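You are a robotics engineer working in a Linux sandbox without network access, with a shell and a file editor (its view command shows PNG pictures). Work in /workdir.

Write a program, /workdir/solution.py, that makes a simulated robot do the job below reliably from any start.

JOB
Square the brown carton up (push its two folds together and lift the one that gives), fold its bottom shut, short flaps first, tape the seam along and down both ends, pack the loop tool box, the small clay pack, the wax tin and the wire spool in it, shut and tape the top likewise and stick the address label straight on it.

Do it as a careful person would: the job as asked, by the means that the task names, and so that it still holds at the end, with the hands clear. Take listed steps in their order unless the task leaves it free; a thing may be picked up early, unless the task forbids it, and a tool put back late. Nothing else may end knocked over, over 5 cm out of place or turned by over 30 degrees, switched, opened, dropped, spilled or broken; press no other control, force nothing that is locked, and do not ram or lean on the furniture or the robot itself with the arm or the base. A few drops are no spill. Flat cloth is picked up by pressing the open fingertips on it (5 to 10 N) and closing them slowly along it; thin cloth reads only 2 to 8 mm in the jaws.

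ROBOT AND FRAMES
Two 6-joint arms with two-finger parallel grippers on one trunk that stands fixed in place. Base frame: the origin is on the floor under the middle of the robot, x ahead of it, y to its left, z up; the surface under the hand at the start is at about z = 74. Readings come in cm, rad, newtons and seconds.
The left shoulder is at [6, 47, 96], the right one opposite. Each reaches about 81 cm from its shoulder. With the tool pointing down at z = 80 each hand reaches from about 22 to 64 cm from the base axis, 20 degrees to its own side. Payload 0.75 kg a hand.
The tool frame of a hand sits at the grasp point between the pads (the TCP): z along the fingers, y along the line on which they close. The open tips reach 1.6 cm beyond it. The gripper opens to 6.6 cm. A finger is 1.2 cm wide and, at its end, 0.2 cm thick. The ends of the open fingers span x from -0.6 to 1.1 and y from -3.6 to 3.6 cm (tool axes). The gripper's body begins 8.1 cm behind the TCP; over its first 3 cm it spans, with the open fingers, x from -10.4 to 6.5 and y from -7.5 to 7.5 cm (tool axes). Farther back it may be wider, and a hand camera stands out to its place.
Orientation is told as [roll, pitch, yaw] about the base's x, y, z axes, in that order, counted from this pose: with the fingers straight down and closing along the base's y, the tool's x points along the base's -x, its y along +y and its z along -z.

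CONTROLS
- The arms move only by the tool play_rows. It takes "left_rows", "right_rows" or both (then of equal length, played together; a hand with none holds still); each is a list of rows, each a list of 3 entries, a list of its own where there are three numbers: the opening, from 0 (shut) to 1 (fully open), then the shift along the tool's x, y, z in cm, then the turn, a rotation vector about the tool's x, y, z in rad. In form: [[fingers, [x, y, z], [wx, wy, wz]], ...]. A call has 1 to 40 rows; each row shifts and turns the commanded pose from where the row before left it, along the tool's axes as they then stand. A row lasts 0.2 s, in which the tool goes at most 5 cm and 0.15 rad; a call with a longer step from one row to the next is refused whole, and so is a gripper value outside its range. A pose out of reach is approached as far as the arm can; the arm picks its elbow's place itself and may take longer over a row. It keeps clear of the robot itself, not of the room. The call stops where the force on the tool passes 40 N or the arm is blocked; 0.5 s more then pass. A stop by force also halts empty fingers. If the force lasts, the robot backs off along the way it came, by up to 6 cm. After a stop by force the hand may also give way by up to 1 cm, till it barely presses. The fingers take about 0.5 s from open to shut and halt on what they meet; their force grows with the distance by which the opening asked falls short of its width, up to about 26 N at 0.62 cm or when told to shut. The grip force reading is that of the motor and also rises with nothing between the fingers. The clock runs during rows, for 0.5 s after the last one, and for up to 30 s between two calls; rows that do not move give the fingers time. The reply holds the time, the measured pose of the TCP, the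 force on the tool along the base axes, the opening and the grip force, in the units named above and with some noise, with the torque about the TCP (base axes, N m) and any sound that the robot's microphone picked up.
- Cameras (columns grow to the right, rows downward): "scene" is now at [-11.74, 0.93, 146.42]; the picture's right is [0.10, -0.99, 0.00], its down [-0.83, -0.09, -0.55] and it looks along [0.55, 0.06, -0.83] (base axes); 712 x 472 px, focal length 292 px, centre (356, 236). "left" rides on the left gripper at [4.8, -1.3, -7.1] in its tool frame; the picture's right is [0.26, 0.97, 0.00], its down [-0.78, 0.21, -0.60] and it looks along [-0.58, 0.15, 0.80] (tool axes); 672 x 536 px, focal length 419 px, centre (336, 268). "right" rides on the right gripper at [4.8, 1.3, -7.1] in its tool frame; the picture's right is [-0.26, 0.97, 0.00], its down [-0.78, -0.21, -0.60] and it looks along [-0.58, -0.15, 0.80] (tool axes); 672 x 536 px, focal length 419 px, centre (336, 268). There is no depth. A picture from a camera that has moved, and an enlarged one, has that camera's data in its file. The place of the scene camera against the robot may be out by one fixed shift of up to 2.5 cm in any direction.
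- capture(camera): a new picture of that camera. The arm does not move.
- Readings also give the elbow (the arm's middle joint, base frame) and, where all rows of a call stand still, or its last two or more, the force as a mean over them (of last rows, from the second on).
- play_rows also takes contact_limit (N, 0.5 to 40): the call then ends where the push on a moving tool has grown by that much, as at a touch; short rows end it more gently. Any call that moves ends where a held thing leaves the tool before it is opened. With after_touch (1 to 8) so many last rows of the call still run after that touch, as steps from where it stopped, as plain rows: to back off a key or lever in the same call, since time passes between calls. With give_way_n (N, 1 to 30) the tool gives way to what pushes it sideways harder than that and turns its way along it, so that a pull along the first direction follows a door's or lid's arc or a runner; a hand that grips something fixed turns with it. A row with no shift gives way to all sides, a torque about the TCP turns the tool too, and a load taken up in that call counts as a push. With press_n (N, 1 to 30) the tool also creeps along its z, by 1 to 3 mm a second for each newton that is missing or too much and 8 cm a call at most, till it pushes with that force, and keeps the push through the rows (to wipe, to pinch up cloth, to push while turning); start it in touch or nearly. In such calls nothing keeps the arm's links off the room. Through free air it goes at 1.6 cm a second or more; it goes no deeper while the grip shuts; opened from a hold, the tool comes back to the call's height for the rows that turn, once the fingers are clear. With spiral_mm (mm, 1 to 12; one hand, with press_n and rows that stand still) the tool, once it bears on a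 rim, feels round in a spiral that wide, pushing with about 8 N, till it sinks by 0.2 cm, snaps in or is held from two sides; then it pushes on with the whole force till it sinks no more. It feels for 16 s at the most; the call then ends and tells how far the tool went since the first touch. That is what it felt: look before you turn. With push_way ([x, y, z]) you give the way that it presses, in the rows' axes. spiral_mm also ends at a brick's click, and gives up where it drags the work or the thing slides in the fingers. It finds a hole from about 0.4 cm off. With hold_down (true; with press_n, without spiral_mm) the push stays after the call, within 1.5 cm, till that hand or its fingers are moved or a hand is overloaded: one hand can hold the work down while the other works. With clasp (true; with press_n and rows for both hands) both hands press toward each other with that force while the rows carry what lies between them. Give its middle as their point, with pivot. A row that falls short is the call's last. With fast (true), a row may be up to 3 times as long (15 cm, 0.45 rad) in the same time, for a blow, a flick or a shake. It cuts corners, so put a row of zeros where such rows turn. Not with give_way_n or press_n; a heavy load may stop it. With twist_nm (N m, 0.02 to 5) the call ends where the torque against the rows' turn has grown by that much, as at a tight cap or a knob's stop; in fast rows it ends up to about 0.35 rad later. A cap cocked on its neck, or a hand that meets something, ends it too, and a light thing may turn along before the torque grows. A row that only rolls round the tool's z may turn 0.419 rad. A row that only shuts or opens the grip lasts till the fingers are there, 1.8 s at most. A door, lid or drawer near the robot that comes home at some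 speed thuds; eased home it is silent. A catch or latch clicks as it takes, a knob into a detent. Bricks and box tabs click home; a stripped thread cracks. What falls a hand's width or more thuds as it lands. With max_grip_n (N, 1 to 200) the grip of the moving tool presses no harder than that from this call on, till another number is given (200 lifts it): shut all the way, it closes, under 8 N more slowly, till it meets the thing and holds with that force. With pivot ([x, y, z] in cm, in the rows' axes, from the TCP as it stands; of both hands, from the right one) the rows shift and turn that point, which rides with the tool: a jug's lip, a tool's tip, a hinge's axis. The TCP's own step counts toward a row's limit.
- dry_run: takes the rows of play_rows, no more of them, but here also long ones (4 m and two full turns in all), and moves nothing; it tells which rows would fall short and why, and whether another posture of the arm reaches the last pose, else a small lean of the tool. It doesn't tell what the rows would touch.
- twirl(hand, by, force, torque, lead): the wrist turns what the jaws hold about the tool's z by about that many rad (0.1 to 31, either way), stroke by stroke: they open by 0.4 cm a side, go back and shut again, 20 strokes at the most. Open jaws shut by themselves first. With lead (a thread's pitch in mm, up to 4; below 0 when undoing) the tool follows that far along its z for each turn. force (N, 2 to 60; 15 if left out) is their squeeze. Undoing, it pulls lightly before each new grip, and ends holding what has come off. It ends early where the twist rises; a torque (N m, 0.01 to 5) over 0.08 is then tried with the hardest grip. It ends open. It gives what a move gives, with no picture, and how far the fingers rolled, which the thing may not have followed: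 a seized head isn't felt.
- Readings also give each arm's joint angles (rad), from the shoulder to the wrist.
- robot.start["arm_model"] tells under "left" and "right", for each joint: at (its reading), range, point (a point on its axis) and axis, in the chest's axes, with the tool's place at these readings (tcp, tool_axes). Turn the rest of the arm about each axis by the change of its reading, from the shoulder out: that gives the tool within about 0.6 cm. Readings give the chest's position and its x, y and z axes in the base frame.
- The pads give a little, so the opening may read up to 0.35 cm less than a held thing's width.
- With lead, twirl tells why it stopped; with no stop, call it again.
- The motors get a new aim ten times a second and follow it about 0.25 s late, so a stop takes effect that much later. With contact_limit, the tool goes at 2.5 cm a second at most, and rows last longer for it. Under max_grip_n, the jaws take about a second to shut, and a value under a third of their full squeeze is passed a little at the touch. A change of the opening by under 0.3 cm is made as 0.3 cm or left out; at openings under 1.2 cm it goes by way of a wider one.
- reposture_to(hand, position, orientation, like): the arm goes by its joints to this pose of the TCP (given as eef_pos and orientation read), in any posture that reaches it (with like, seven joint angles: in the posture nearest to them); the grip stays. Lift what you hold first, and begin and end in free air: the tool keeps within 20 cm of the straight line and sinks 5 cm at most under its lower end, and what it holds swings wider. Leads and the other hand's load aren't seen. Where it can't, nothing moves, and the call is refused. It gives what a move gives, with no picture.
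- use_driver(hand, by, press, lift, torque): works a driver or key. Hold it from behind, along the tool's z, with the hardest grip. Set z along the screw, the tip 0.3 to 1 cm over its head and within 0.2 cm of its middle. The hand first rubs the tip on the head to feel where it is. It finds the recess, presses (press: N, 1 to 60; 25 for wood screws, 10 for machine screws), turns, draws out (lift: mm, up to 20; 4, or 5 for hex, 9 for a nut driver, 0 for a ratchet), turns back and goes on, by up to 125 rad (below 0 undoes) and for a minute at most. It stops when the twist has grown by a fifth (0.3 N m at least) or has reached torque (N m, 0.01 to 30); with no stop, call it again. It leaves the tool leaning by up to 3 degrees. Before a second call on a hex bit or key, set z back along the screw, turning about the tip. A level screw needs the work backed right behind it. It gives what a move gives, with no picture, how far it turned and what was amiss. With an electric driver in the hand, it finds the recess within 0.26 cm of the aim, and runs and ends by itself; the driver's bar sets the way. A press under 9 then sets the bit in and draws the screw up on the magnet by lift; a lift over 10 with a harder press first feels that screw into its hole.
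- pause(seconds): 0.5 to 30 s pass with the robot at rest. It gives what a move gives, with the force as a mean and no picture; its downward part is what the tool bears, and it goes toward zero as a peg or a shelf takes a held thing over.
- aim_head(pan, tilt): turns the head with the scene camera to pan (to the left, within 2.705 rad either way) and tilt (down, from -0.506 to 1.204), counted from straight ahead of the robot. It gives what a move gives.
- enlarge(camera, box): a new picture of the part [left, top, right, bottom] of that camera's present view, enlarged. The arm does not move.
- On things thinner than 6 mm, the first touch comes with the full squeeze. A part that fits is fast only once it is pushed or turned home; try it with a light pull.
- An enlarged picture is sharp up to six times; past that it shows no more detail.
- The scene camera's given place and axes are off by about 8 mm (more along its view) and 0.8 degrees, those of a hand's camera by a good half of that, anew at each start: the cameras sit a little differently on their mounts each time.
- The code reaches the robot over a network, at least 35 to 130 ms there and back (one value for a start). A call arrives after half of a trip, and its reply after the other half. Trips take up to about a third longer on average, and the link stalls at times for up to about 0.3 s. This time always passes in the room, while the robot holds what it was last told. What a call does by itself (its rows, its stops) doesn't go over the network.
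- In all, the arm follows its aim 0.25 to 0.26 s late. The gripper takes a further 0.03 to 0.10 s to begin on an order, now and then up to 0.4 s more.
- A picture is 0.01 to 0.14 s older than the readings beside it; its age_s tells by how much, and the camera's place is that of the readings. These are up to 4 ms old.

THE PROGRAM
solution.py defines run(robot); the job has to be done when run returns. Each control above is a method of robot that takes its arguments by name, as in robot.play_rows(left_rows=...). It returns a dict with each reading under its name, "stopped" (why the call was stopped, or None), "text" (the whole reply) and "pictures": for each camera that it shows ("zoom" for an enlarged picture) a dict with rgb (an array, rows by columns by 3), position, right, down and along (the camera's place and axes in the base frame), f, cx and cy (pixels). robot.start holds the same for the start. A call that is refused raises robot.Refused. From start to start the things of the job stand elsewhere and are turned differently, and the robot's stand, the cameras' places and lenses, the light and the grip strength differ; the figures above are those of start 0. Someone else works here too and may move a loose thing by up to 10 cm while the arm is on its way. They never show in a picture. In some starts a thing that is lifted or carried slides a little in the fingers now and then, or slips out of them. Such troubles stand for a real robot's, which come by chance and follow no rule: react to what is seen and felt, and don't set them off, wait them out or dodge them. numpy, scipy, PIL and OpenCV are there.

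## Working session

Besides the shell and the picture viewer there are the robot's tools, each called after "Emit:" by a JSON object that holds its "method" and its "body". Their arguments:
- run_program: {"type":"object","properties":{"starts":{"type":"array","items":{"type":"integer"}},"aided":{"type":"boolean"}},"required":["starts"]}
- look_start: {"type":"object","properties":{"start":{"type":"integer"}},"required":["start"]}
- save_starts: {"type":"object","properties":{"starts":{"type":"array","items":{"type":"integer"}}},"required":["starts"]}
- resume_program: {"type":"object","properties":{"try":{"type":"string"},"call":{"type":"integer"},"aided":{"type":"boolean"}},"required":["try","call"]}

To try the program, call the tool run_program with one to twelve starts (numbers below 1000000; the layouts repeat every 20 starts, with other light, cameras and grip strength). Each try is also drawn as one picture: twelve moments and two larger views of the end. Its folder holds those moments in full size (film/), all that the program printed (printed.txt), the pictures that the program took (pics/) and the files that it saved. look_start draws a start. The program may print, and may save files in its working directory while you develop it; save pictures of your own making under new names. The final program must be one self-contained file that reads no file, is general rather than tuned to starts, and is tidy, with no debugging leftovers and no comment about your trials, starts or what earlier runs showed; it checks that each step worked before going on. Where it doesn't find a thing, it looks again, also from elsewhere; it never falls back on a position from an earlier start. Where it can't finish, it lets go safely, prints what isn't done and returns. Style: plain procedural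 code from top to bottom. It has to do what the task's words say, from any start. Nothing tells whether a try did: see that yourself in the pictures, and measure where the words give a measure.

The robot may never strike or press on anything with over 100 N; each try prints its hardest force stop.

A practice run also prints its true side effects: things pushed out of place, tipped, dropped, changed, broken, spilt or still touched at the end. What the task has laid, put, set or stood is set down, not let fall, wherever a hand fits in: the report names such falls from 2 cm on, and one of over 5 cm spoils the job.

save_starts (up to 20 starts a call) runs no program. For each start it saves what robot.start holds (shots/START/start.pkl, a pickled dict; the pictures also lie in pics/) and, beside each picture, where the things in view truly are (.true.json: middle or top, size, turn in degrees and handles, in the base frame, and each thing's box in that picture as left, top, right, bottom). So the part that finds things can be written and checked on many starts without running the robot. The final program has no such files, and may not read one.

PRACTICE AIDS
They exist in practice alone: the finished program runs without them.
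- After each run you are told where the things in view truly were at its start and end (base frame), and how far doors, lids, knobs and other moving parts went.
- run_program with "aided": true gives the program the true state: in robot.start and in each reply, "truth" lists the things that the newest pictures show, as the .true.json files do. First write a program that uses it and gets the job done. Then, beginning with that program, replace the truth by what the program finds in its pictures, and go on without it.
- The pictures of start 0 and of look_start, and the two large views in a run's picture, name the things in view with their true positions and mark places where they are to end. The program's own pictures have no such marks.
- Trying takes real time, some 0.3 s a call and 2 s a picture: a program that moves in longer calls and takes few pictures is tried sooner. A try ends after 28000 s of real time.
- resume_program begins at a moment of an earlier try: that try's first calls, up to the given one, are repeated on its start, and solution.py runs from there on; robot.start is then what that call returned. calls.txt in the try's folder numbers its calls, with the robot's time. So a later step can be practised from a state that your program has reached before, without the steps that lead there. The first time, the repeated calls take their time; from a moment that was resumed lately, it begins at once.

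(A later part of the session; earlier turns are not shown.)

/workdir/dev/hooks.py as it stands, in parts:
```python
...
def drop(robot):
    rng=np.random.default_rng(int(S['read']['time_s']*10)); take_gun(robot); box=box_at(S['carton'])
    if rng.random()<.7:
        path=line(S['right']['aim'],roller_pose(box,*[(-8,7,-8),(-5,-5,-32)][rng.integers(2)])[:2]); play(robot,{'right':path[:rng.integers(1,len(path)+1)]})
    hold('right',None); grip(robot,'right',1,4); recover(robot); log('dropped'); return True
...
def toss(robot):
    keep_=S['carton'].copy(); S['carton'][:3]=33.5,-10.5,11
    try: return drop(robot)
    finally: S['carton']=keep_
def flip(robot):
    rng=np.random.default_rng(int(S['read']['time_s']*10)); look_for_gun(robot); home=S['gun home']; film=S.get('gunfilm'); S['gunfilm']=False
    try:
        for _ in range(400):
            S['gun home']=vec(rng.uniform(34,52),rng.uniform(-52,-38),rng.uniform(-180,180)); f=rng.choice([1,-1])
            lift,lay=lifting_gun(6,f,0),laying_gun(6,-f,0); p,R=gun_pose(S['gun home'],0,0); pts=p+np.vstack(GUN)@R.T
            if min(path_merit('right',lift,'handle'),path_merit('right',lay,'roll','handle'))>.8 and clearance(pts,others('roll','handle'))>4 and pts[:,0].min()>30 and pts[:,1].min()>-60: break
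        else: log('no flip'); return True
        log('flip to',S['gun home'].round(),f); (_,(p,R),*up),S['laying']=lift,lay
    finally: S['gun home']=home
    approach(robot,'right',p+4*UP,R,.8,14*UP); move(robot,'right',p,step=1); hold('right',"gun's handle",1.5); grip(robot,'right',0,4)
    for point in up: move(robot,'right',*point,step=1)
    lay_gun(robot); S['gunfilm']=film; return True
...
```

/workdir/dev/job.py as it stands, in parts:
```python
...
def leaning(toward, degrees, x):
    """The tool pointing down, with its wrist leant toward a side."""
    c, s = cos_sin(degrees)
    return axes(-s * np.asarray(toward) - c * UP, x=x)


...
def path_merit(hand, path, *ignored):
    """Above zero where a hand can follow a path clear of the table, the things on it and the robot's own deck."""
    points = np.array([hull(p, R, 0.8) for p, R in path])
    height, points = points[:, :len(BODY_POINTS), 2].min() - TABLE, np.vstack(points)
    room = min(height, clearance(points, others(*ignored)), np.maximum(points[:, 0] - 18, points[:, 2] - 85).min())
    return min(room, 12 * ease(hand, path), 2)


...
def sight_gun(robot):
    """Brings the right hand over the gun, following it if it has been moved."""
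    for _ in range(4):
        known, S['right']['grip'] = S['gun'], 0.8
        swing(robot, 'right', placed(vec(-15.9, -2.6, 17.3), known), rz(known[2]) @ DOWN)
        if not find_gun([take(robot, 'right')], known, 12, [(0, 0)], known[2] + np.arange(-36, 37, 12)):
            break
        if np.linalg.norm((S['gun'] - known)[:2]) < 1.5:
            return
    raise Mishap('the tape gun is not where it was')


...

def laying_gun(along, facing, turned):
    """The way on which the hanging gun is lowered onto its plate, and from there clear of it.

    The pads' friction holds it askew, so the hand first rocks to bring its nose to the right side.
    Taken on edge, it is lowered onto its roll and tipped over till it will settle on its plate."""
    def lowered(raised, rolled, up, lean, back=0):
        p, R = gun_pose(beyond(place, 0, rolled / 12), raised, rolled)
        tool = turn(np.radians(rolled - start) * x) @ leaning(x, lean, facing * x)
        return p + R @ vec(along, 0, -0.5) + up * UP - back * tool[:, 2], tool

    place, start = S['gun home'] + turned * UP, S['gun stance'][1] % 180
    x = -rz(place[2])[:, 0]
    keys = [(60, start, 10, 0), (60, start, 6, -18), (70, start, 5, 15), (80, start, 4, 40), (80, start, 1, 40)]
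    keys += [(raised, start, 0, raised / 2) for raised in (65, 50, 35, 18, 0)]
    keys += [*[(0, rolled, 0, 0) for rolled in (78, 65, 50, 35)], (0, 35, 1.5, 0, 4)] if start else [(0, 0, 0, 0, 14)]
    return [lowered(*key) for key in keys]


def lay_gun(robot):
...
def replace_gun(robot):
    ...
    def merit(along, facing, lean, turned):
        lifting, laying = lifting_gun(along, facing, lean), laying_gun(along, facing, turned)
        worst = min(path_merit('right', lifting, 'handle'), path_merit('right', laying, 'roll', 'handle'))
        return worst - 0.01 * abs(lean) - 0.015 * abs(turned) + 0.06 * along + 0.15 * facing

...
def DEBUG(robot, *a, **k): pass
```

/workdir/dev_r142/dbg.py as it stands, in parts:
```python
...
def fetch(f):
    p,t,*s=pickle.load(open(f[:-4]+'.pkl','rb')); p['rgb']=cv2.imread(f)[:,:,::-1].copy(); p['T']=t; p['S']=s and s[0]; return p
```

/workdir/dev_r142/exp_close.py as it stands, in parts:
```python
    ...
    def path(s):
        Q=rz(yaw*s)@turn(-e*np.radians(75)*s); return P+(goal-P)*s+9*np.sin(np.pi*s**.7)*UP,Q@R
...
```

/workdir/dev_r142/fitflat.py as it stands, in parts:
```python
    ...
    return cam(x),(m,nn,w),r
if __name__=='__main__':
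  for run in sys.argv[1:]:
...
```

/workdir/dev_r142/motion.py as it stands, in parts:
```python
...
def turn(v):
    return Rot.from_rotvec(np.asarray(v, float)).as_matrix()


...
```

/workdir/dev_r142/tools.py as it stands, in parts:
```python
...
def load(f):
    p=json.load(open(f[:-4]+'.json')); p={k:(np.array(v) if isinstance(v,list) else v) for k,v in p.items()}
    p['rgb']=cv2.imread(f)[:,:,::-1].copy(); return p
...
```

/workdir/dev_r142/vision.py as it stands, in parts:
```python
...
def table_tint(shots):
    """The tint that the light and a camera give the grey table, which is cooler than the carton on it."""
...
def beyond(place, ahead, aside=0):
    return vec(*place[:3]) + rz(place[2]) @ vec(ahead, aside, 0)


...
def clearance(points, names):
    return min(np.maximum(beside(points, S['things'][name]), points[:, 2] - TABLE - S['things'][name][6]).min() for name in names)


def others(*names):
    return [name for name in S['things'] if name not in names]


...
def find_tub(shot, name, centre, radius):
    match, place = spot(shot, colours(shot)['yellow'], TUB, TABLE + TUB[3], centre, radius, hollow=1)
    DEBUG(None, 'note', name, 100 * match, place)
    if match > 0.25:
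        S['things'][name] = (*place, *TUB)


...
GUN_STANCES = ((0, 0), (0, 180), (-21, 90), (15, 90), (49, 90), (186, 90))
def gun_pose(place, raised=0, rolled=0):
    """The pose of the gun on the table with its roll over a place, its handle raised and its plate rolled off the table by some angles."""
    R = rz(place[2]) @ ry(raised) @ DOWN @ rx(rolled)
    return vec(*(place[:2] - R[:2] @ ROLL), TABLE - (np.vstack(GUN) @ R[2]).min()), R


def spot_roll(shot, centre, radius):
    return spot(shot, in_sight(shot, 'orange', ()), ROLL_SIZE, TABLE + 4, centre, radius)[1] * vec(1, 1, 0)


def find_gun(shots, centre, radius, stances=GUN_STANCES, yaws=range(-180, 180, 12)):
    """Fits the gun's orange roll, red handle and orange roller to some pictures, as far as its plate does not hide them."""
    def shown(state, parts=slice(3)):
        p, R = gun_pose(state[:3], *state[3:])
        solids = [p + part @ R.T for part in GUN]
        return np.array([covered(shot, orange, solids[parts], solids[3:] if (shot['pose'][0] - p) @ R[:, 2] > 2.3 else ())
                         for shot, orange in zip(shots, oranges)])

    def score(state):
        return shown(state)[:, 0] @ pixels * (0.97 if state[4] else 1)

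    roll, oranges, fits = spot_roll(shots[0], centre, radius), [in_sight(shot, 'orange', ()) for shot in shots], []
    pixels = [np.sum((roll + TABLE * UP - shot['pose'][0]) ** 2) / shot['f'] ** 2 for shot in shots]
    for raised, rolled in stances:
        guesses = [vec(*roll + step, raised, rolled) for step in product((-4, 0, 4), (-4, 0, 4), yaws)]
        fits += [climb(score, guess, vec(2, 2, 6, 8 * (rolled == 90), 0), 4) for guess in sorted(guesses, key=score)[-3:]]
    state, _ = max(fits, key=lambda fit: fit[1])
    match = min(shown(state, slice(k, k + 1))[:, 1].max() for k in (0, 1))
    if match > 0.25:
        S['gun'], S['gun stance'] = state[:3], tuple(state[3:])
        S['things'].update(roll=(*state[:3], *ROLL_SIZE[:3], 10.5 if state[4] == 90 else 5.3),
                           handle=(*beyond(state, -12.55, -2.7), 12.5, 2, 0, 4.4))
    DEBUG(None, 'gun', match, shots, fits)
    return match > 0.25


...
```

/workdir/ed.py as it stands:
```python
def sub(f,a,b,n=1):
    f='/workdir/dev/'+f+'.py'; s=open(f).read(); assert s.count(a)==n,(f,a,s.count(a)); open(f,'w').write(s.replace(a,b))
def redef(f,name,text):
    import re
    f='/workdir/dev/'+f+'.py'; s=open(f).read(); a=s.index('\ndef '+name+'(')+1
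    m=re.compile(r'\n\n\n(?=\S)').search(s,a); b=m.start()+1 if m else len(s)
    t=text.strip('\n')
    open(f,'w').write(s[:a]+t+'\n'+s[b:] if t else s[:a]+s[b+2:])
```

```bash
cd /workdir && for s in 255 242 244 120 121 123 126 127 133 138; do echo "=== $s"; sed -n '/done 2 make/,$p' runs/147_start$s/log.txt | grep -E "flip|replace|\] gun|MISHAP|where|==" | cut -c1-170 | head -12; done
```

```text
=== 255
== done 2 make room tries 2 call 109 t 199.9 gun [43.4, -48.3] 5.0 [[41.0, -72.0]]
[116] gun 0.83 [0. 0.] [ 48.1 -47.1   4.9] next 0.47 err [ 0.9 -0.2 -0. ] 5.0 0
no flip
== done 3 flip tries 1 call 116 t 207.1 gun [43.4, -48.3] 5.0 [[41.0, -72.0]]
[123] gun 0.85 [0. 0.] [ 48.  -47.    5.2] next 0.48 err [ 0.8 -0.1 -0. ] 5.0 0
== done 4 leave the tape gun lying in its place tries 1 call 123 t 217.2 gun [43.4, -48.3] 5.0 [[41.0, -72.0]]
=== 242
== done 2 make room tries 4 call 166 t 272.6 gun [53.4, -48.3] 5.0 [[51.0, -72.0]]
[173] gun 0.84 [0. 0.] [ 57.5 -47.2   5.2] next 0.46
no flip
== done 3 flip tries 1 call 173 t 281.1 gun [53.4, -48.3] 5.0 [[51.0, -72.0]]
[180] gun 0.84 [0. 0.] [ 57.5 -47.2   5.2] next 0.45
== done 4 leave the tape gun lying in its place tries 1 call 180 t 292.6 gun [53.4, -48.3] 5.0 [[51.0, -72.0]]
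=== 244
== done 2 make room tries 3 call 130 t 230.3 gun [48.4, -48.3] 5.0 [[46.0, -72.0]]
[137] gun 0.84 [0. 0.] [ 52.5 -46.9   5.6] next 0.5 err [ 0.3  0.  -0. ] 5.0 0
no flip
== done 3 flip tries 1 call 137 t 238.4 gun [48.4, -48.3] 5.0 [[46.0, -72.0]]
[144] gun 0.84 [0. 0.] [ 52.4 -46.8   6. ] next 0.5 err [ 0.2  0.1 -0. ] 5.0 0
== done 4 leave the tape gun lying in its place tries 1 call 144 t 249.3 gun [48.4, -48.3] 5.0 [[46.0, -72.0]]
=== 120
== done 2 make room tries 2 call 110 t 221.2 gun [48.4, -38.3] 5.0 [[46.0, -62.0]]
[117] gun 0.88 [0. 0.] [ 51.8 -36.5   6. ] next 0.54
flip to [ 52. -43. -17.] 1
== done 3 flip tries 1 call 138 t 275.9 gun [48.6, -46.2] -18.0 [[46.0, -62.0]]
[145] gun 0.90 [  0. 180.] [ 51.6 -47.8 -17.6] next -0.03 err [-0.3  0.2 -0.3] -19.0 176
[145] note replace 3 1 0 0 2.2
[182] gun 0.89 [0. 0.] [ 51.6 -36.5   6.4] next 0.54
== done 4 leave the tape gun lying in its place tries 2 call 182 t 349.4 gun [48.1, -38.2] 6.0 [[46.0, -62.0]]
=== 121
== done 2 make room tries 3 call 136 t 248.7 gun [48.4, -48.3] 5.0 [[46.0, -72.0]]
[143] gun 0.81 [0. 0.] [ 52.4 -46.5   5.6] next 0.4 err [ 0.2  0.4 -0. ] 5.0 0
flip to [ 46. -46.  27.] 1
[156] MISHAP the gun's handle is not in the right hand
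where lay_gun:423 < flip:96
== FAILED 3 flip tries 1 call 171 t 305.4 gun [41.4, -53.7] 23.0 [[46.0, -72.0]]
=== 123
== done 2 make room tries 2 call 108 t 198.2 gun [48.4, -48.3] 5.0 [[46.0, -72.0]]
[115] gun 0.80 [0. 0.] [ 52.1 -46.4   6. ] next 0.49 err [-0.1  0.5 -0. ] 5.0 0
flip to [ 51. -50.   1.] -1
== done 3 flip tries 1 call 138 t 259.0 gun [47.7, -54.8] 0.0 [[46.0, -72.0]]
[145] gun 0.80 [  0. 180.] [ 51.6 -54.9  -0.8] next -0.07 err [ 0.   0.6 -0.3] -1.0 175
[145] note replace 3 -1 0 15 1.8
[183] gun 0.87 [0. 0.] [ 52.9 -45.9  22.1] next 0.58 err [-0.1  0.6 -0. ] 21.0 0
== done 4 leave the tape gun lying in its place tries 2 call 183 t 326.3 gun [49.7, -48.9] 21.0 [[46.0, -72.0]]
=== 126
== done 2 make room tries 2 call 107 t 194.2 gun [43.4, -43.3] 5.0 [[41.0, -67.0]]
[114] gun 0.86 [0. 0.] [ 48.  -41.5   6.4] next 0.59 err [ 0.8  0.3 -0. ] 5.0 0
no flip
== done 3 flip tries 1 call 114 t 202.5 gun [43.4, -43.3] 5.0 [[41.0, -67.0]]
[121] gun 0.83 [0. 0.] [ 48.1 -41.8   5.6] next 0.59 err [ 0.9  0.1 -0. ] 5.0 0
== done 4 leave the tape gun lying in its place tries 1 call 121 t 213.5 gun [43.4, -43.3] 5.0 [[41.0, -67.0]]
=== 127
== done 2 make room tries 3 call 134 t 228.4 gun [43.4, -43.3] 5.0 [[41.0, -67.0]]
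[141] gun 0.81 [0. 0.] [ 47.2 -42.2   4.9] next 0.48 err [ 0.  -0.3 -0. ] 5.0 0
no flip
== done 3 flip tries 1 call 141 t 235.9 gun [43.4, -43.3] 5.0 [[41.0, -67.0]]
[148] gun 0.83 [0. 0.] [ 47.2 -42.2   4.5] next 0.47 err [ 0.  -0.3 -0. ] 5.0 0
== done 4 leave the tape gun lying in its place tries 1 call 148 t 246.4 gun [43.4, -43.3] 5.0 [[41.0, -67.0]]
=== 133
== done 2 make room tries 1 call 86 t 172.1 gun [48.4, -43.3] 5.0 [[46.0, -67.0]]
[93] gun 0.87 [0. 0.] [ 52.9 -41.5   5.2] next 0.5 err [ 0.7  0.4 -0. ] 5.0 0
flip to [ 51. -47.  20.] 1
== done 3 flip tries 1 call 114 t 227.1 gun [49.2, -51.7] 19.0 [[46.0, -67.0]]
[121] gun 0.28 [  0. 180.] [  41.5  -54.  -174. ] next -4.18 err [-3.4 -3.1 -0.3] 19.0 175
[121] note replace 3 1 -15 0 1.9
[127] MISHAP stopped in row 4 (right hand): the force on the tool passed its limit at 53 N (the readings are from after the stop); the commanded pose is now the measured 
where replace_gun:447 < tidy_gun:463
[149] gun 0.44 [  0. 180.] [  41.8  -54.  -172.5] next -0.96 err [-3.1 -3.3 -0.5] 18.0 180
[149] note replace 3 1 -15 0 2.0
[155] MISHAP stopped in row 4 (right hand): the force on the tool passed its limit at 49 N (the readings are from after the stop); the commanded pose is now the measured 
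where replace_gun:447 < tidy_gun:463
=== 138
== done 2 make room tries 3 call 131 t 243.1 gun [48.4, -48.3] 5.0 [[46.0, -72.0]]
[138] gun 0.84 [0. 0.] [ 51.8 -47.1   4.5] next 0.48 err [-0.5 -0.2 -0. ] 5.0 0
flip to [ 51. -49. -18.] -1
[158] MISHAP stopped in row 8 (right hand): the force on the tool passed its limit at 40 N (the readings are from after the stop); the commanded pose is now the measured 
where lay_gun:423 < flip:96
== FAILED 3 flip tries 1 call 200 t 362.3 gun [47.2, -51.3] -18.0 [[46.0, -72.0]]
```

```bash
cd /workdir && python3 mont.py v/a.png 4 0.6 runs/147_start129/o/0142_gun*.jpg runs/147_start133/o/0121_gun*.jpg runs/147_start131/o/0175_gun*.jpg runs/147_start120/o/0145_gun*.jpg; sed -n '/^def covered/,/^def /p;/^def spot(/,/^def /p;/^def in_sight/,/^def /p;/^def colours/,/^def /p;/^def climb/,/^def /p' dev/vision.py
```

```text
def climb(score, x, steps, halvings):
    """Pattern search for the greatest score; a step of zero keeps that value fixed."""
    x, best = np.array(x, float), score(x)
    for size in 0.5 ** np.arange(halvings + 1):
        for _ in range(12):
            start = x
            for step in np.diag(steps)[np.nonzero(steps)[0]] * size:
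                best, x = max([(best, x)] + [(score(y), y) for y in (x + step, x - step)], key=first)
            if x is start:
                break
            best, x = max([(best, x), (score(2 * x - start), 2 * x - start)], key=first)
    return x, best


def paint(shot, image, solids, value):
def covered(shot, image, solids, covers=()):
    """The sum and the mean of an image over the outlines of some solids, less those of some others."""
    mask = paint(shot, paint(shot, np.zeros(image.shape, np.uint8), solids, 1), covers, 0)
    mean = cv2.mean(image, mask)[0]
    return mean * cv2.countNonZero(mask), mean


def table_pixels(shot):
def colours(shot):
    """For each colour, an image that runs from -1 where it is surely absent to 1 where it surely is."""
    if 'colours' not in shot:
        rgb = balanced(shot)
        level = rgb.mean(2)
        r, g, b = np.moveaxis(rgb / (level[..., None] + 0.15), 2, 0)
        bright, warm = ramp(level, 1.35, 1.75), ramp(r - b, 0.12, 0.28)
        red, green = ramp(r - 1.7 * g, 0, 0.5), ramp(g - np.maximum(r, b), 0.1, 0.3)
        blue = np.minimum(ramp(b - np.maximum(r, g), 0.15, 0.45), ramp(rgb[..., 2], 0.4, 0.8))
        shot['colours'] = dict(
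            red=np.maximum(red, np.minimum(bright, 0)), green=np.maximum(green, np.minimum(bright, 0)),
            blue=np.maximum(blue, np.minimum(bright, 0)),
            orange=np.maximum(ramp(r - b, 0.85, 1.2), -np.clip((level - 0.3) / 0.25, 0.1, 1)),
            cream=np.minimum(np.maximum(bright, np.minimum(warm, 0.5)), -np.maximum(green, ramp(r - 2.2 * g, 0, 0.5))),
            white=np.minimum(ramp(level, 0.4, 2), ramp(r - b, 0.6, 0.3)),
            pale=np.minimum(np.minimum(ramp(r - b, 0.6, 0.4), -green), ramp(shot['rgb'].mean(2), 40, 80)),
            yellow=np.minimum(ramp(g - b, 0.5, 0.8), ramp(r - g, 0.6, 0.4)),
            brown=np.maximum(ramp(r - b, 0.2, 0.5), -np.clip((level - 0.35) / 0.25, 0.1, 1)),
            shades=np.dstack([np.log(level + 0.1), 0.7 * (r - b)]))
    return shot['colours']


# ---------------------------------------------------------------- the flat carton and the calibration

def flat_model(place):
def spot(shot, image, size, z, centre, radius, hollow=99):
    """How well a footprint at height z fills a colour that ends round it, and the place where it does so best."""
    reach = int(np.hypot(*size[:2])) + 7
    view, grid = plan_view(shot, image, z, centre, radius + reach / 2)
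    patch, found = np.stack(np.meshgrid(*[np.arange(-reach, reach + 1) / 2] * 2, indexing='ij'), -1), []
    for yaw in range(-80, 100, 180 if size[2] else 10):
        out = beside(patch, (0, 0, yaw, *size))
        inside, ring = (out < 0) & (out > -hollow), (out > 0.7) & (out < 3)
        match = cv2.filter2D(np.nan_to_num(view, nan=-0.3), -1, (inside / inside.sum() - ring / ring.sum()) / 2)
        match = match[reach:-reach, reach:-reach]
        k = np.unravel_index(match.argmax(), match.shape)
        found.append((match[k], vec(*grid[reach:, reach:][k][:2], yaw)))
    return max(found, key=first)


def fit_solids(shot, image, solids, guess, turns=True):
def in_sight(shot, colour, names):
    """A colour, made neutral where the carton or some other things may hide it."""
    hidden = [solid(np.add(thing, (0, 0, 0, 1, 1, 0.5 * (thing[5] > 0), 0.3)), 7 * (name == 'label'))
              for name, thing in S['things'].items() if name in names]
    hidden += [solid(S['things']['carton'])] if S['stance'] == 'lying' else list(carton_corners(S['carton'], S['stance']))
    return paint(shot, colours(shot)[colour].copy(), hidden, -0.1)


def item_colour(shot, name):
```

View /workdir/v/a.png

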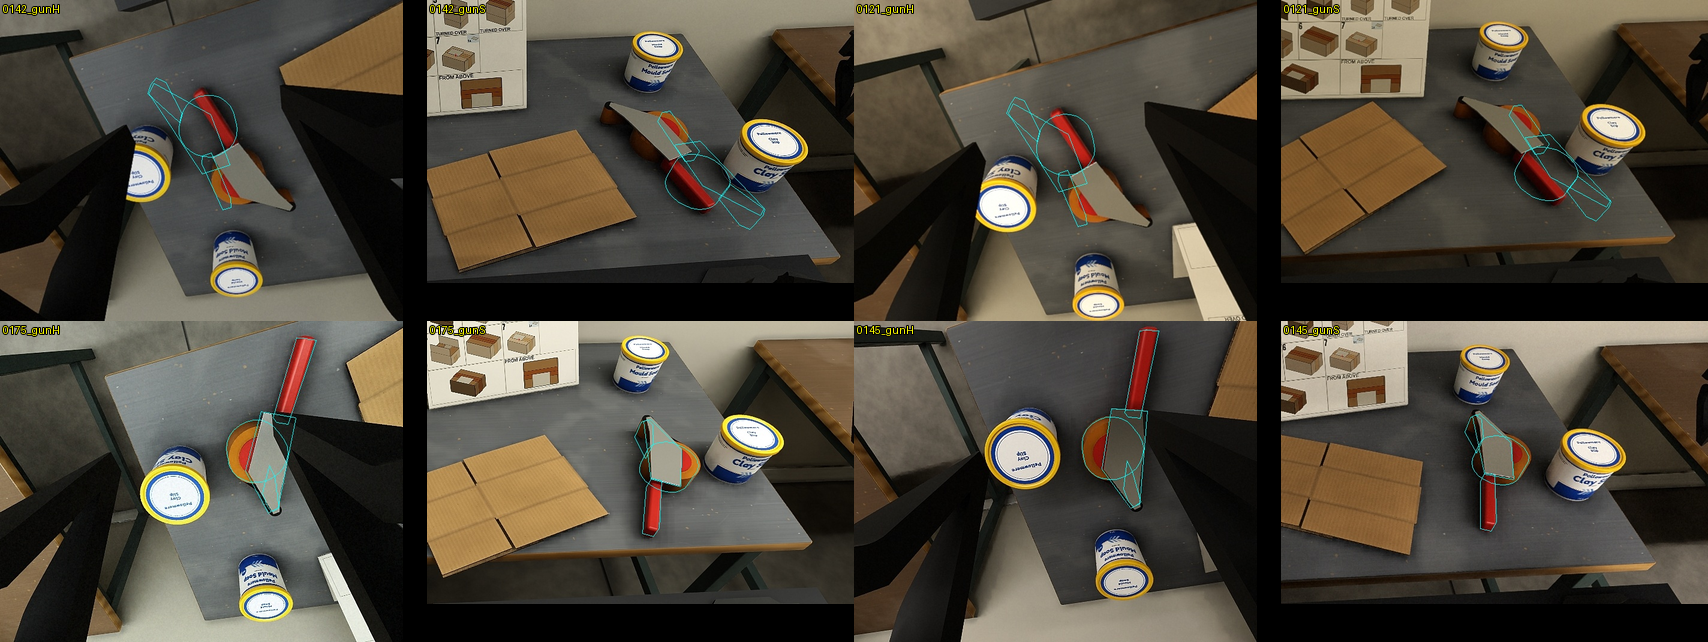

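```bash
cd /workdir && nproc && python3 - <<'E'
from ed import *
sub('vision',"product((-4, 0, 4), (-4, 0, 4), yaws)]","product(offsets, offsets, yaws)]")
sub('vision',"def find_gun(shots, centre, radius, stances=GUN_STANCES, yaws=range(-180, 180, 12)):","def find_gun(shots, centre, radius, stances=GUN_STANCES, yaws=range(-180, 180, 12), offsets=range(-12, 13, 4)):")
sub('job',"known[2] + np.arange(-36, 37, 12)):","known[2] + np.arange(-36, 37, 12), (-4, 0, 4)):")
E
cat > /tmp/g3.py <<'E'
import sys,glob,time,os; sys.path.insert(0,'/workdir/dev')
from hooks import *
from multiprocessing import Pool
cv2.setNumThreads(1)
vision.DEBUG=lambda r,t,m,sh,fits: S.update(m=m,sc=max(f[1] for f in fits),x=max(fits,key=lambda f:f[1])[0])
def one(f):
    h,s=fetch(f),fetch(f.replace('gunH','gunS')); run=f.split('/s/')[0]
    ck=pickle.load(open(sorted(glob.glob(run+'/ck_*.pkl'))[0],'rb'))[1]; S.clear(); S.update(ck); S.update({k:v for k,v in h['S'].items() if v is not None})
    for sh,c in ((h,'right'),(s,'scene')):
        sh['camera']=c
        if 'tint' not in S.setdefault(c,{}): S[c]['tint']=table_tint([sh])
    c=spot_roll(s,(50,-46),22)[:2]; out=[]
    for off in ((-4,0,4),range(-12,13,4)):
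        t=time.time(); find_gun([h,s],c,15,offsets=off); out.append((S['x'],S['m'],S['sc'],time.time()-t))
    return f,out
if __name__=='__main__':
    fs=[f.replace('gunS','gunH') for r in ('12[7-9]','13[0-8]','147') for f in sorted(glob.glob(f'/workdir/runs/{r}_*/s/*gunS.png'))]
    fs=[f for f in fs if os.path.exists(f)]
    fs=[f for f in fs if '/147_' in f or '/127_' in f][::2]+[f for f in fs if '/13' in f][::9]; print(len(fs)); n=0; ms=[]
    with Pool() as P:
        for f,(a,b) in P.imap(one,fs):
            ms.append(b[1])
            if np.abs(a[0][:2]-b[0][:2]).max()>1 or abs((a[0][2]-b[0][2]+180)%360-180)>5 or b[1]<.55: print(f[14:],a[0].round(),round(a[1],2),'->',b[0].round(),round(b[1],2),round(b[3],1))
    print(np.sort(ms)[:10],a[3],b[3])
E
timeout 560 python3 /tmp/g3.py
```

```text
2
77
127_start15/s/0327_gunH.png [ 40. -52. 125.   0. 180.] 0.51 -> [ 40. -52. 125.   0. 180.] 0.51 3.7
127_start3/s/0515_gunH.png [  45.  -49. -103.    0.  180.] 0.1 -> [ 46. -36.  87.   0. 180.] 0.7 3.8
147_start129/s/0142_gunH.png [  39.  -54. -173.    0.  180.] 0.31 -> [ 51. -50.  16.   0. 180.] 0.79 3.9
147_start129/s/0197_gunH.png [  39.  -54. -170.    0.  180.] 0.34 -> [ 51. -50.  19.   0. 180.] 0.81 3.5
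147_start129/s/0253_gunH.png [  39.  -53. -171.    0.  180.] 0.34 -> [ 51. -49.  21.   0. 180.] 0.81 3.5
147_start129/s/0309_gunH.png [  39.  -53. -168.    0.  180.] 0.33 -> [ 51. -49.  22.   0. 180.] 0.79 3.6
147_start133/s/0121_gunH.png [  42.  -54. -174.    0.  180.] 0.28 -> [ 54. -51.  16.   0. 180.] 0.61 3.7
147_start133/s/0177_gunH.png [  41.  -54. -172.    0.  180.] 0.32 -> [ 54. -50.  18.   0. 180.] 0.76 3.7
147_start133/s/0233_gunH.png [  41.  -54. -172.    0.  180.] 0.3 -> [ 54. -50.  19.   0. 180.] 0.76 3.6
147_start133/s/0289_gunH.png [  41.  -53. -172.    0.  180.] 0.29 -> [ 53. -50.  16.   0. 180.] 0.75 3.7
[0.51 0.61 0.7  0.74 0.74 0.75 0.75 0.75 0.76 0.76] 1.1008174419403076 3.6225497722625732
```

```bash
cd /workdir && grep -hE "^\[[0-9]+\] gun " runs/13[348]_*/log.txt | awk '{print $3}' | sort -n | head -5 | xargs; python3 - <<'E'
from ed import *
redef('job','laying_gun','''def laying_gun(along, facing, turned):
    """The way on which the hanging gun is set on its nose and tipped onto its plate, and from there clear of it.

    The pads' friction holds it askew, so the hand first rocks to bring the nose ahead.
    Taken on edge, it is lowered onto its roll and rolled over till it will settle on its plate."""
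    def lowered(raised, rolled, up, lean, back=0):
        (p, R), (goal, level) = (gun_pose(beyond(place, 0, rolled / 12), angle, rolled) for angle in (raised, 0))
        p[:2] = (goal + (level - R) @ ROLLER)[:2]
        tool = turn(np.radians(rolled - start) * x) @ leaning(x, lean, facing * x)
        return p + R @ vec(along, 0, -0.5) + up * UP - back * tool[:, 2], tool

    place, start = S['gun home'] + turned * UP, S['gun stance'][1] % 180
    x = -rz(place[2])[:, 0]
    rocking = [(vec(39, place[1], TABLE + along + up), leaning(x, lean, facing * x)) for up, lean in ((30, 0), (25, -20), (27, 15))]
    keys = [(80, start, 4, 45), (72, start, 0, 45), (60, start, 0, 40), *[(raised, start, 0, 0.6 * raised) for raised in (48, 35, 18, 0)]]
    keys += [*[(0, rolled, 0, 0) for rolled in (78, 65, 50, 35)], (0, 35, 1.5, 0, 4)] if start else [(0, 0, 0, 0, 14)]
    return rocking + [lowered(*key) for key in keys]
''')
sub('job',"- 0.015 * abs(turned) + 0.06","- (0.015 if any(S['gun stance']) else 0.04) * abs(turned) + 0.06")
sub('hooks',"""    keep_=S['carton'].copy(); S['carton'][:3]=33.5,-10.5,11
    try: return drop(robot)
    finally: S['carton']=keep_""","""    S['carton']=vec(33.5,-10.5,11,90,90,90,90,90); return drop(robot)""")
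sub('hooks',"clearance(pts,others('roll','handle'))>4 and pts[:,0].min()>30 and pts[:,1].min()>-60","clearance(pts,others('roll','handle'))>2 and pts[:,0].min()>26 and pts[:,1].min()>-64")
sub('hooks',"path_merit('right',lay,'roll','handle'))>.8","path_merit('right',lay,'roll','handle'))>.4")
sub('hooks',"range(400)","range(900)")
E
cat > /tmp/g2.py <<'E'
import sys,glob; sys.path.insert(0,'/workdir/dev')
from hooks import *
for d in sorted(glob.glob('/workdir/runs/13[38]_*')):
  ck=pickle.load(open(d+'/ck_7.pkl','rb'))[1] if os.path.exists(d+'/ck_7.pkl') else None
  if not ck: continue
  S.clear(); S.update(ck); out=[]
  for st in ((0,180),(-21,90)):
    S['gun stance']=st
    out+=[[round(float(max(path_merit('right',laying_gun(a,f,t),'roll','handle') for t in ts)),1) for ts in((0,),(-15,0,15)) for a,f in ((6,1),(3,1),(3,-1))]]
  print(d[-12:],S['gun home'].round(),out)
S['gun home']=vec(46.5,-47,5); S['gun stance']=(0,180)
for p,R in laying_gun(6,1,0): print(p,R[:,2],ik('right',p,R))
E
python3 /tmp/g2.py
```

```text
0.72 0.75 0.76 0.77 0.77
133_start104 [ 52. -47.   5.] [[1.5, 2.0, -0.2, 1.7, 2.0, 2.0], [1.5, 0.7, -59.3, 1.5, 2.0, -0.4]]
133_start105 [ 48. -42.   5.] [[1.4, 1.1, -61.2, 1.6, 2.0, 2.0], [1.4, 1.5, -58.2, 1.4, 1.5, -0.1]]
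133_start106 [ 48. -42.   6.] [[1.4, 1.2, -61.2, 1.6, 2.0, 2.0], [1.4, 1.6, -58.4, 1.4, 1.6, -0.6]]
133_start110 [ 47. -42.   6.] [[1.4, 1.1, -61.2, 1.6, 2.0, 2.0], [1.4, 1.6, -58.2, 1.5, 2.0, -0.7]]
133_start112 [ 52. -42.   4.] [[1.4, 1.5, -61.5, 1.6, 2.0, 2.0], [1.4, 1.7, -58.9, 1.6, 2.0, -0.2]]
133_start113 [ 53. -41.   6.] [[1.4, 1.7, -61.2, 1.6, 2.0, 2.0], [1.4, 1.6, -59.0, 1.6, 2.0, -0.8]]
133_start114 [ 52. -48.   5.] [[1.5, 2.0, -0.0, 1.7, 2.0, 2.0], [1.5, 0.7, -59.4, 1.5, 2.0, -0.4]]
133_start115 [ 48. -47.   5.] [[1.5, 1.7, -0.1, 1.7, 2.0, 2.0], [1.5, 0.5, -58.5, 1.5, 2.0, -0.8]]
133_start116 [ 52. -48.   5.] [[1.5, 2.0, 0.0, 1.7, 2.0, 2.0], [1.5, 0.6, -59.5, 1.5, 2.0, -0.8]]
133_start117 [ 53. -46.   6.] [[1.5, 2.0, -0.2, 1.7, 2.0, 2.0], [1.5, 0.8, -59.5, 1.5, 2.0, -0.8]]
133_start118 [ 52. -48.   4.] [[1.5, 1.9, -0.2, 1.7, 2.0, 2.0], [1.5, 0.7, -59.1, 1.5, 2.0, -0.2]]
133_start119 [ 47. -42.   4.] [[1.4, 1.0, -61.6, 1.6, 2.0, 2.0], [1.4, 1.8, -58.1, 1.4, 2.0, -0.8]]
138_start132 [ 52. -42.   5.] [[1.4, 1.6, -61.4, 1.6, 2.0, 2.0], [1.4, 1.6, -58.9, 1.6, 2.0, -0.7]]
138_start133 [ 53. -41.   6.] [[1.4, 1.6, -61.2, 1.6, 2.0, 2.0], [1.4, 1.6, -59.0, 1.6, 2.0, -0.4]]
138_start134 [ 52. -47.   6.] [[1.5, 2.0, -0.0, 1.7, 2.0, 2.0], [1.5, 0.6, -59.6, 1.5, 2.0, -0.6]]
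138_start135 [ 48. -47.   6.] [[1.5, 1.7, -0.2, 1.7, 2.0, 2.0], [1.5, 0.5, -58.6, 1.5, 2.0, -0.7]]
138_start136 [ 52. -48.   5.] [[1.5, 2.0, -0.0, 1.7, 2.0, 2.0], [1.5, 0.6, -59.4, 1.5, 2.0, -0.8]]
138_start137 [ 53. -46.   6.] [[1.5, 2.0, -0.1, 1.7, 2.0, 2.0], [1.5, 0.7, -59.7, 1.5, 2.0, -0.6]]
138_start138 [ 52. -47.   5.] [[1.5, 1.9, -0.2, 1.7, 2.0, 2.0], [1.5, 0.7, -59.2, 1.5, 2.0, -0.7]]
138_start139 [ 46. -42.   5.] [[1.4, 1.0, -61.5, 1.6, 2.0, 2.0], [1.4, 1.7, -58.1, 1.4, 1.7, -0.7]]
138_start200 [ 52. -37.   6.] [[1.3, 1.7, 0.1, 1.6, 2.0, 2.0], [-0.8, 0.1, -59.0, -0.1, 0.1, -57.5]]
138_start202 [ 57. -47.   6.] [[1.5, 2.0, -0.1, 1.7, 2.0, 2.0], [1.5, 1.2, -60.4, 1.5, 2.0, -0.6]]
138_start208 [ 47. -52.   5.] [[1.5, 2.0, 1.3, 1.8, 2.0, 2.0], [1.5, 0.2, -0.6, 1.5, 1.9, -0.6]]
138_start211 [ 56. -42.   5.] [[1.4, 2.0, -61.3, 1.6, 2.0, 2.0], [1.4, 1.8, -59.5, 1.6, 2.0, -0.1]]
[ 39. -47. 110.] [ 0.  0. -1.] [ 0.   -0.09  1.54  0.    1.69 -0.09]
[ 39. -47. 105.] [-0.34 -0.03 -0.94] [ 0.01  0.13  1.48 -0.03  1.88 -0.08]
[ 39. -47. 107.] [ 0.26  0.02 -0.97] [-0.02 -0.27  1.85  0.03  1.3  -0.11]
[ 52.15 -49.12 103.8 ] [ 0.7   0.06 -0.71] [-0.1  -0.08  1.94  0.27  0.52 -0.37]
[ 48.86 -49.4   99.31] [ 0.7   0.06 -0.71] [-0.13 -0.13  2.15  0.42  0.37 -0.55]
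[ 44.21 -49.81  97.66] [ 0.64  0.06 -0.77] [-0.15 -0.23  2.27  0.37  0.44 -0.52]
[ 40.11 -50.17  94.97] [ 0.48  0.04 -0.88] [-0.16 -0.25  2.31  0.21  0.6  -0.39]
[ 36.48 -50.49  91.03] [ 0.36  0.03 -0.93] [-0.17 -0.23  2.4   0.16  0.62 -0.37]
[ 33.32 -50.76  84.6 ] [ 0.19  0.02 -0.98] [-0.17 -0.08  2.48  0.09  0.56 -0.33]
[ 32.18 -50.86  76.8 ] [ 0.  0. -1.] [-0.15  0.25  2.43  0.    0.46 -0.23]
[ 32.18 -50.86  90.8 ] [ 0.  0. -1.] [-0.15 -0.17  2.29  0.    1.02 -0.23]
```

```bash
cd /workdir && python3 - <<'E'
from ed import *
sub('vision',"match > 0.25:\n        S['gun'], S['gun stance']","match > 0.35:\n        S['gun'], S['gun stance']")
sub('vision',"    DEBUG(None, 'gun', match, shots, fits)\n    return match > 0.25","    DEBUG(None, 'gun', match, shots, fits)\n    return match > 0.35")
E
cat solution.py; python3 -c "import solution"
```

```text
import sys; sys.path.insert(0,'/workdir/dev')
from hooks import *
def run(robot): drive(robot,STEPS[:3]+[FLIP,TIDY,TOSS,TIDY,FLIP,TIDY,TOSS,TIDY],gunfilm=True)
```

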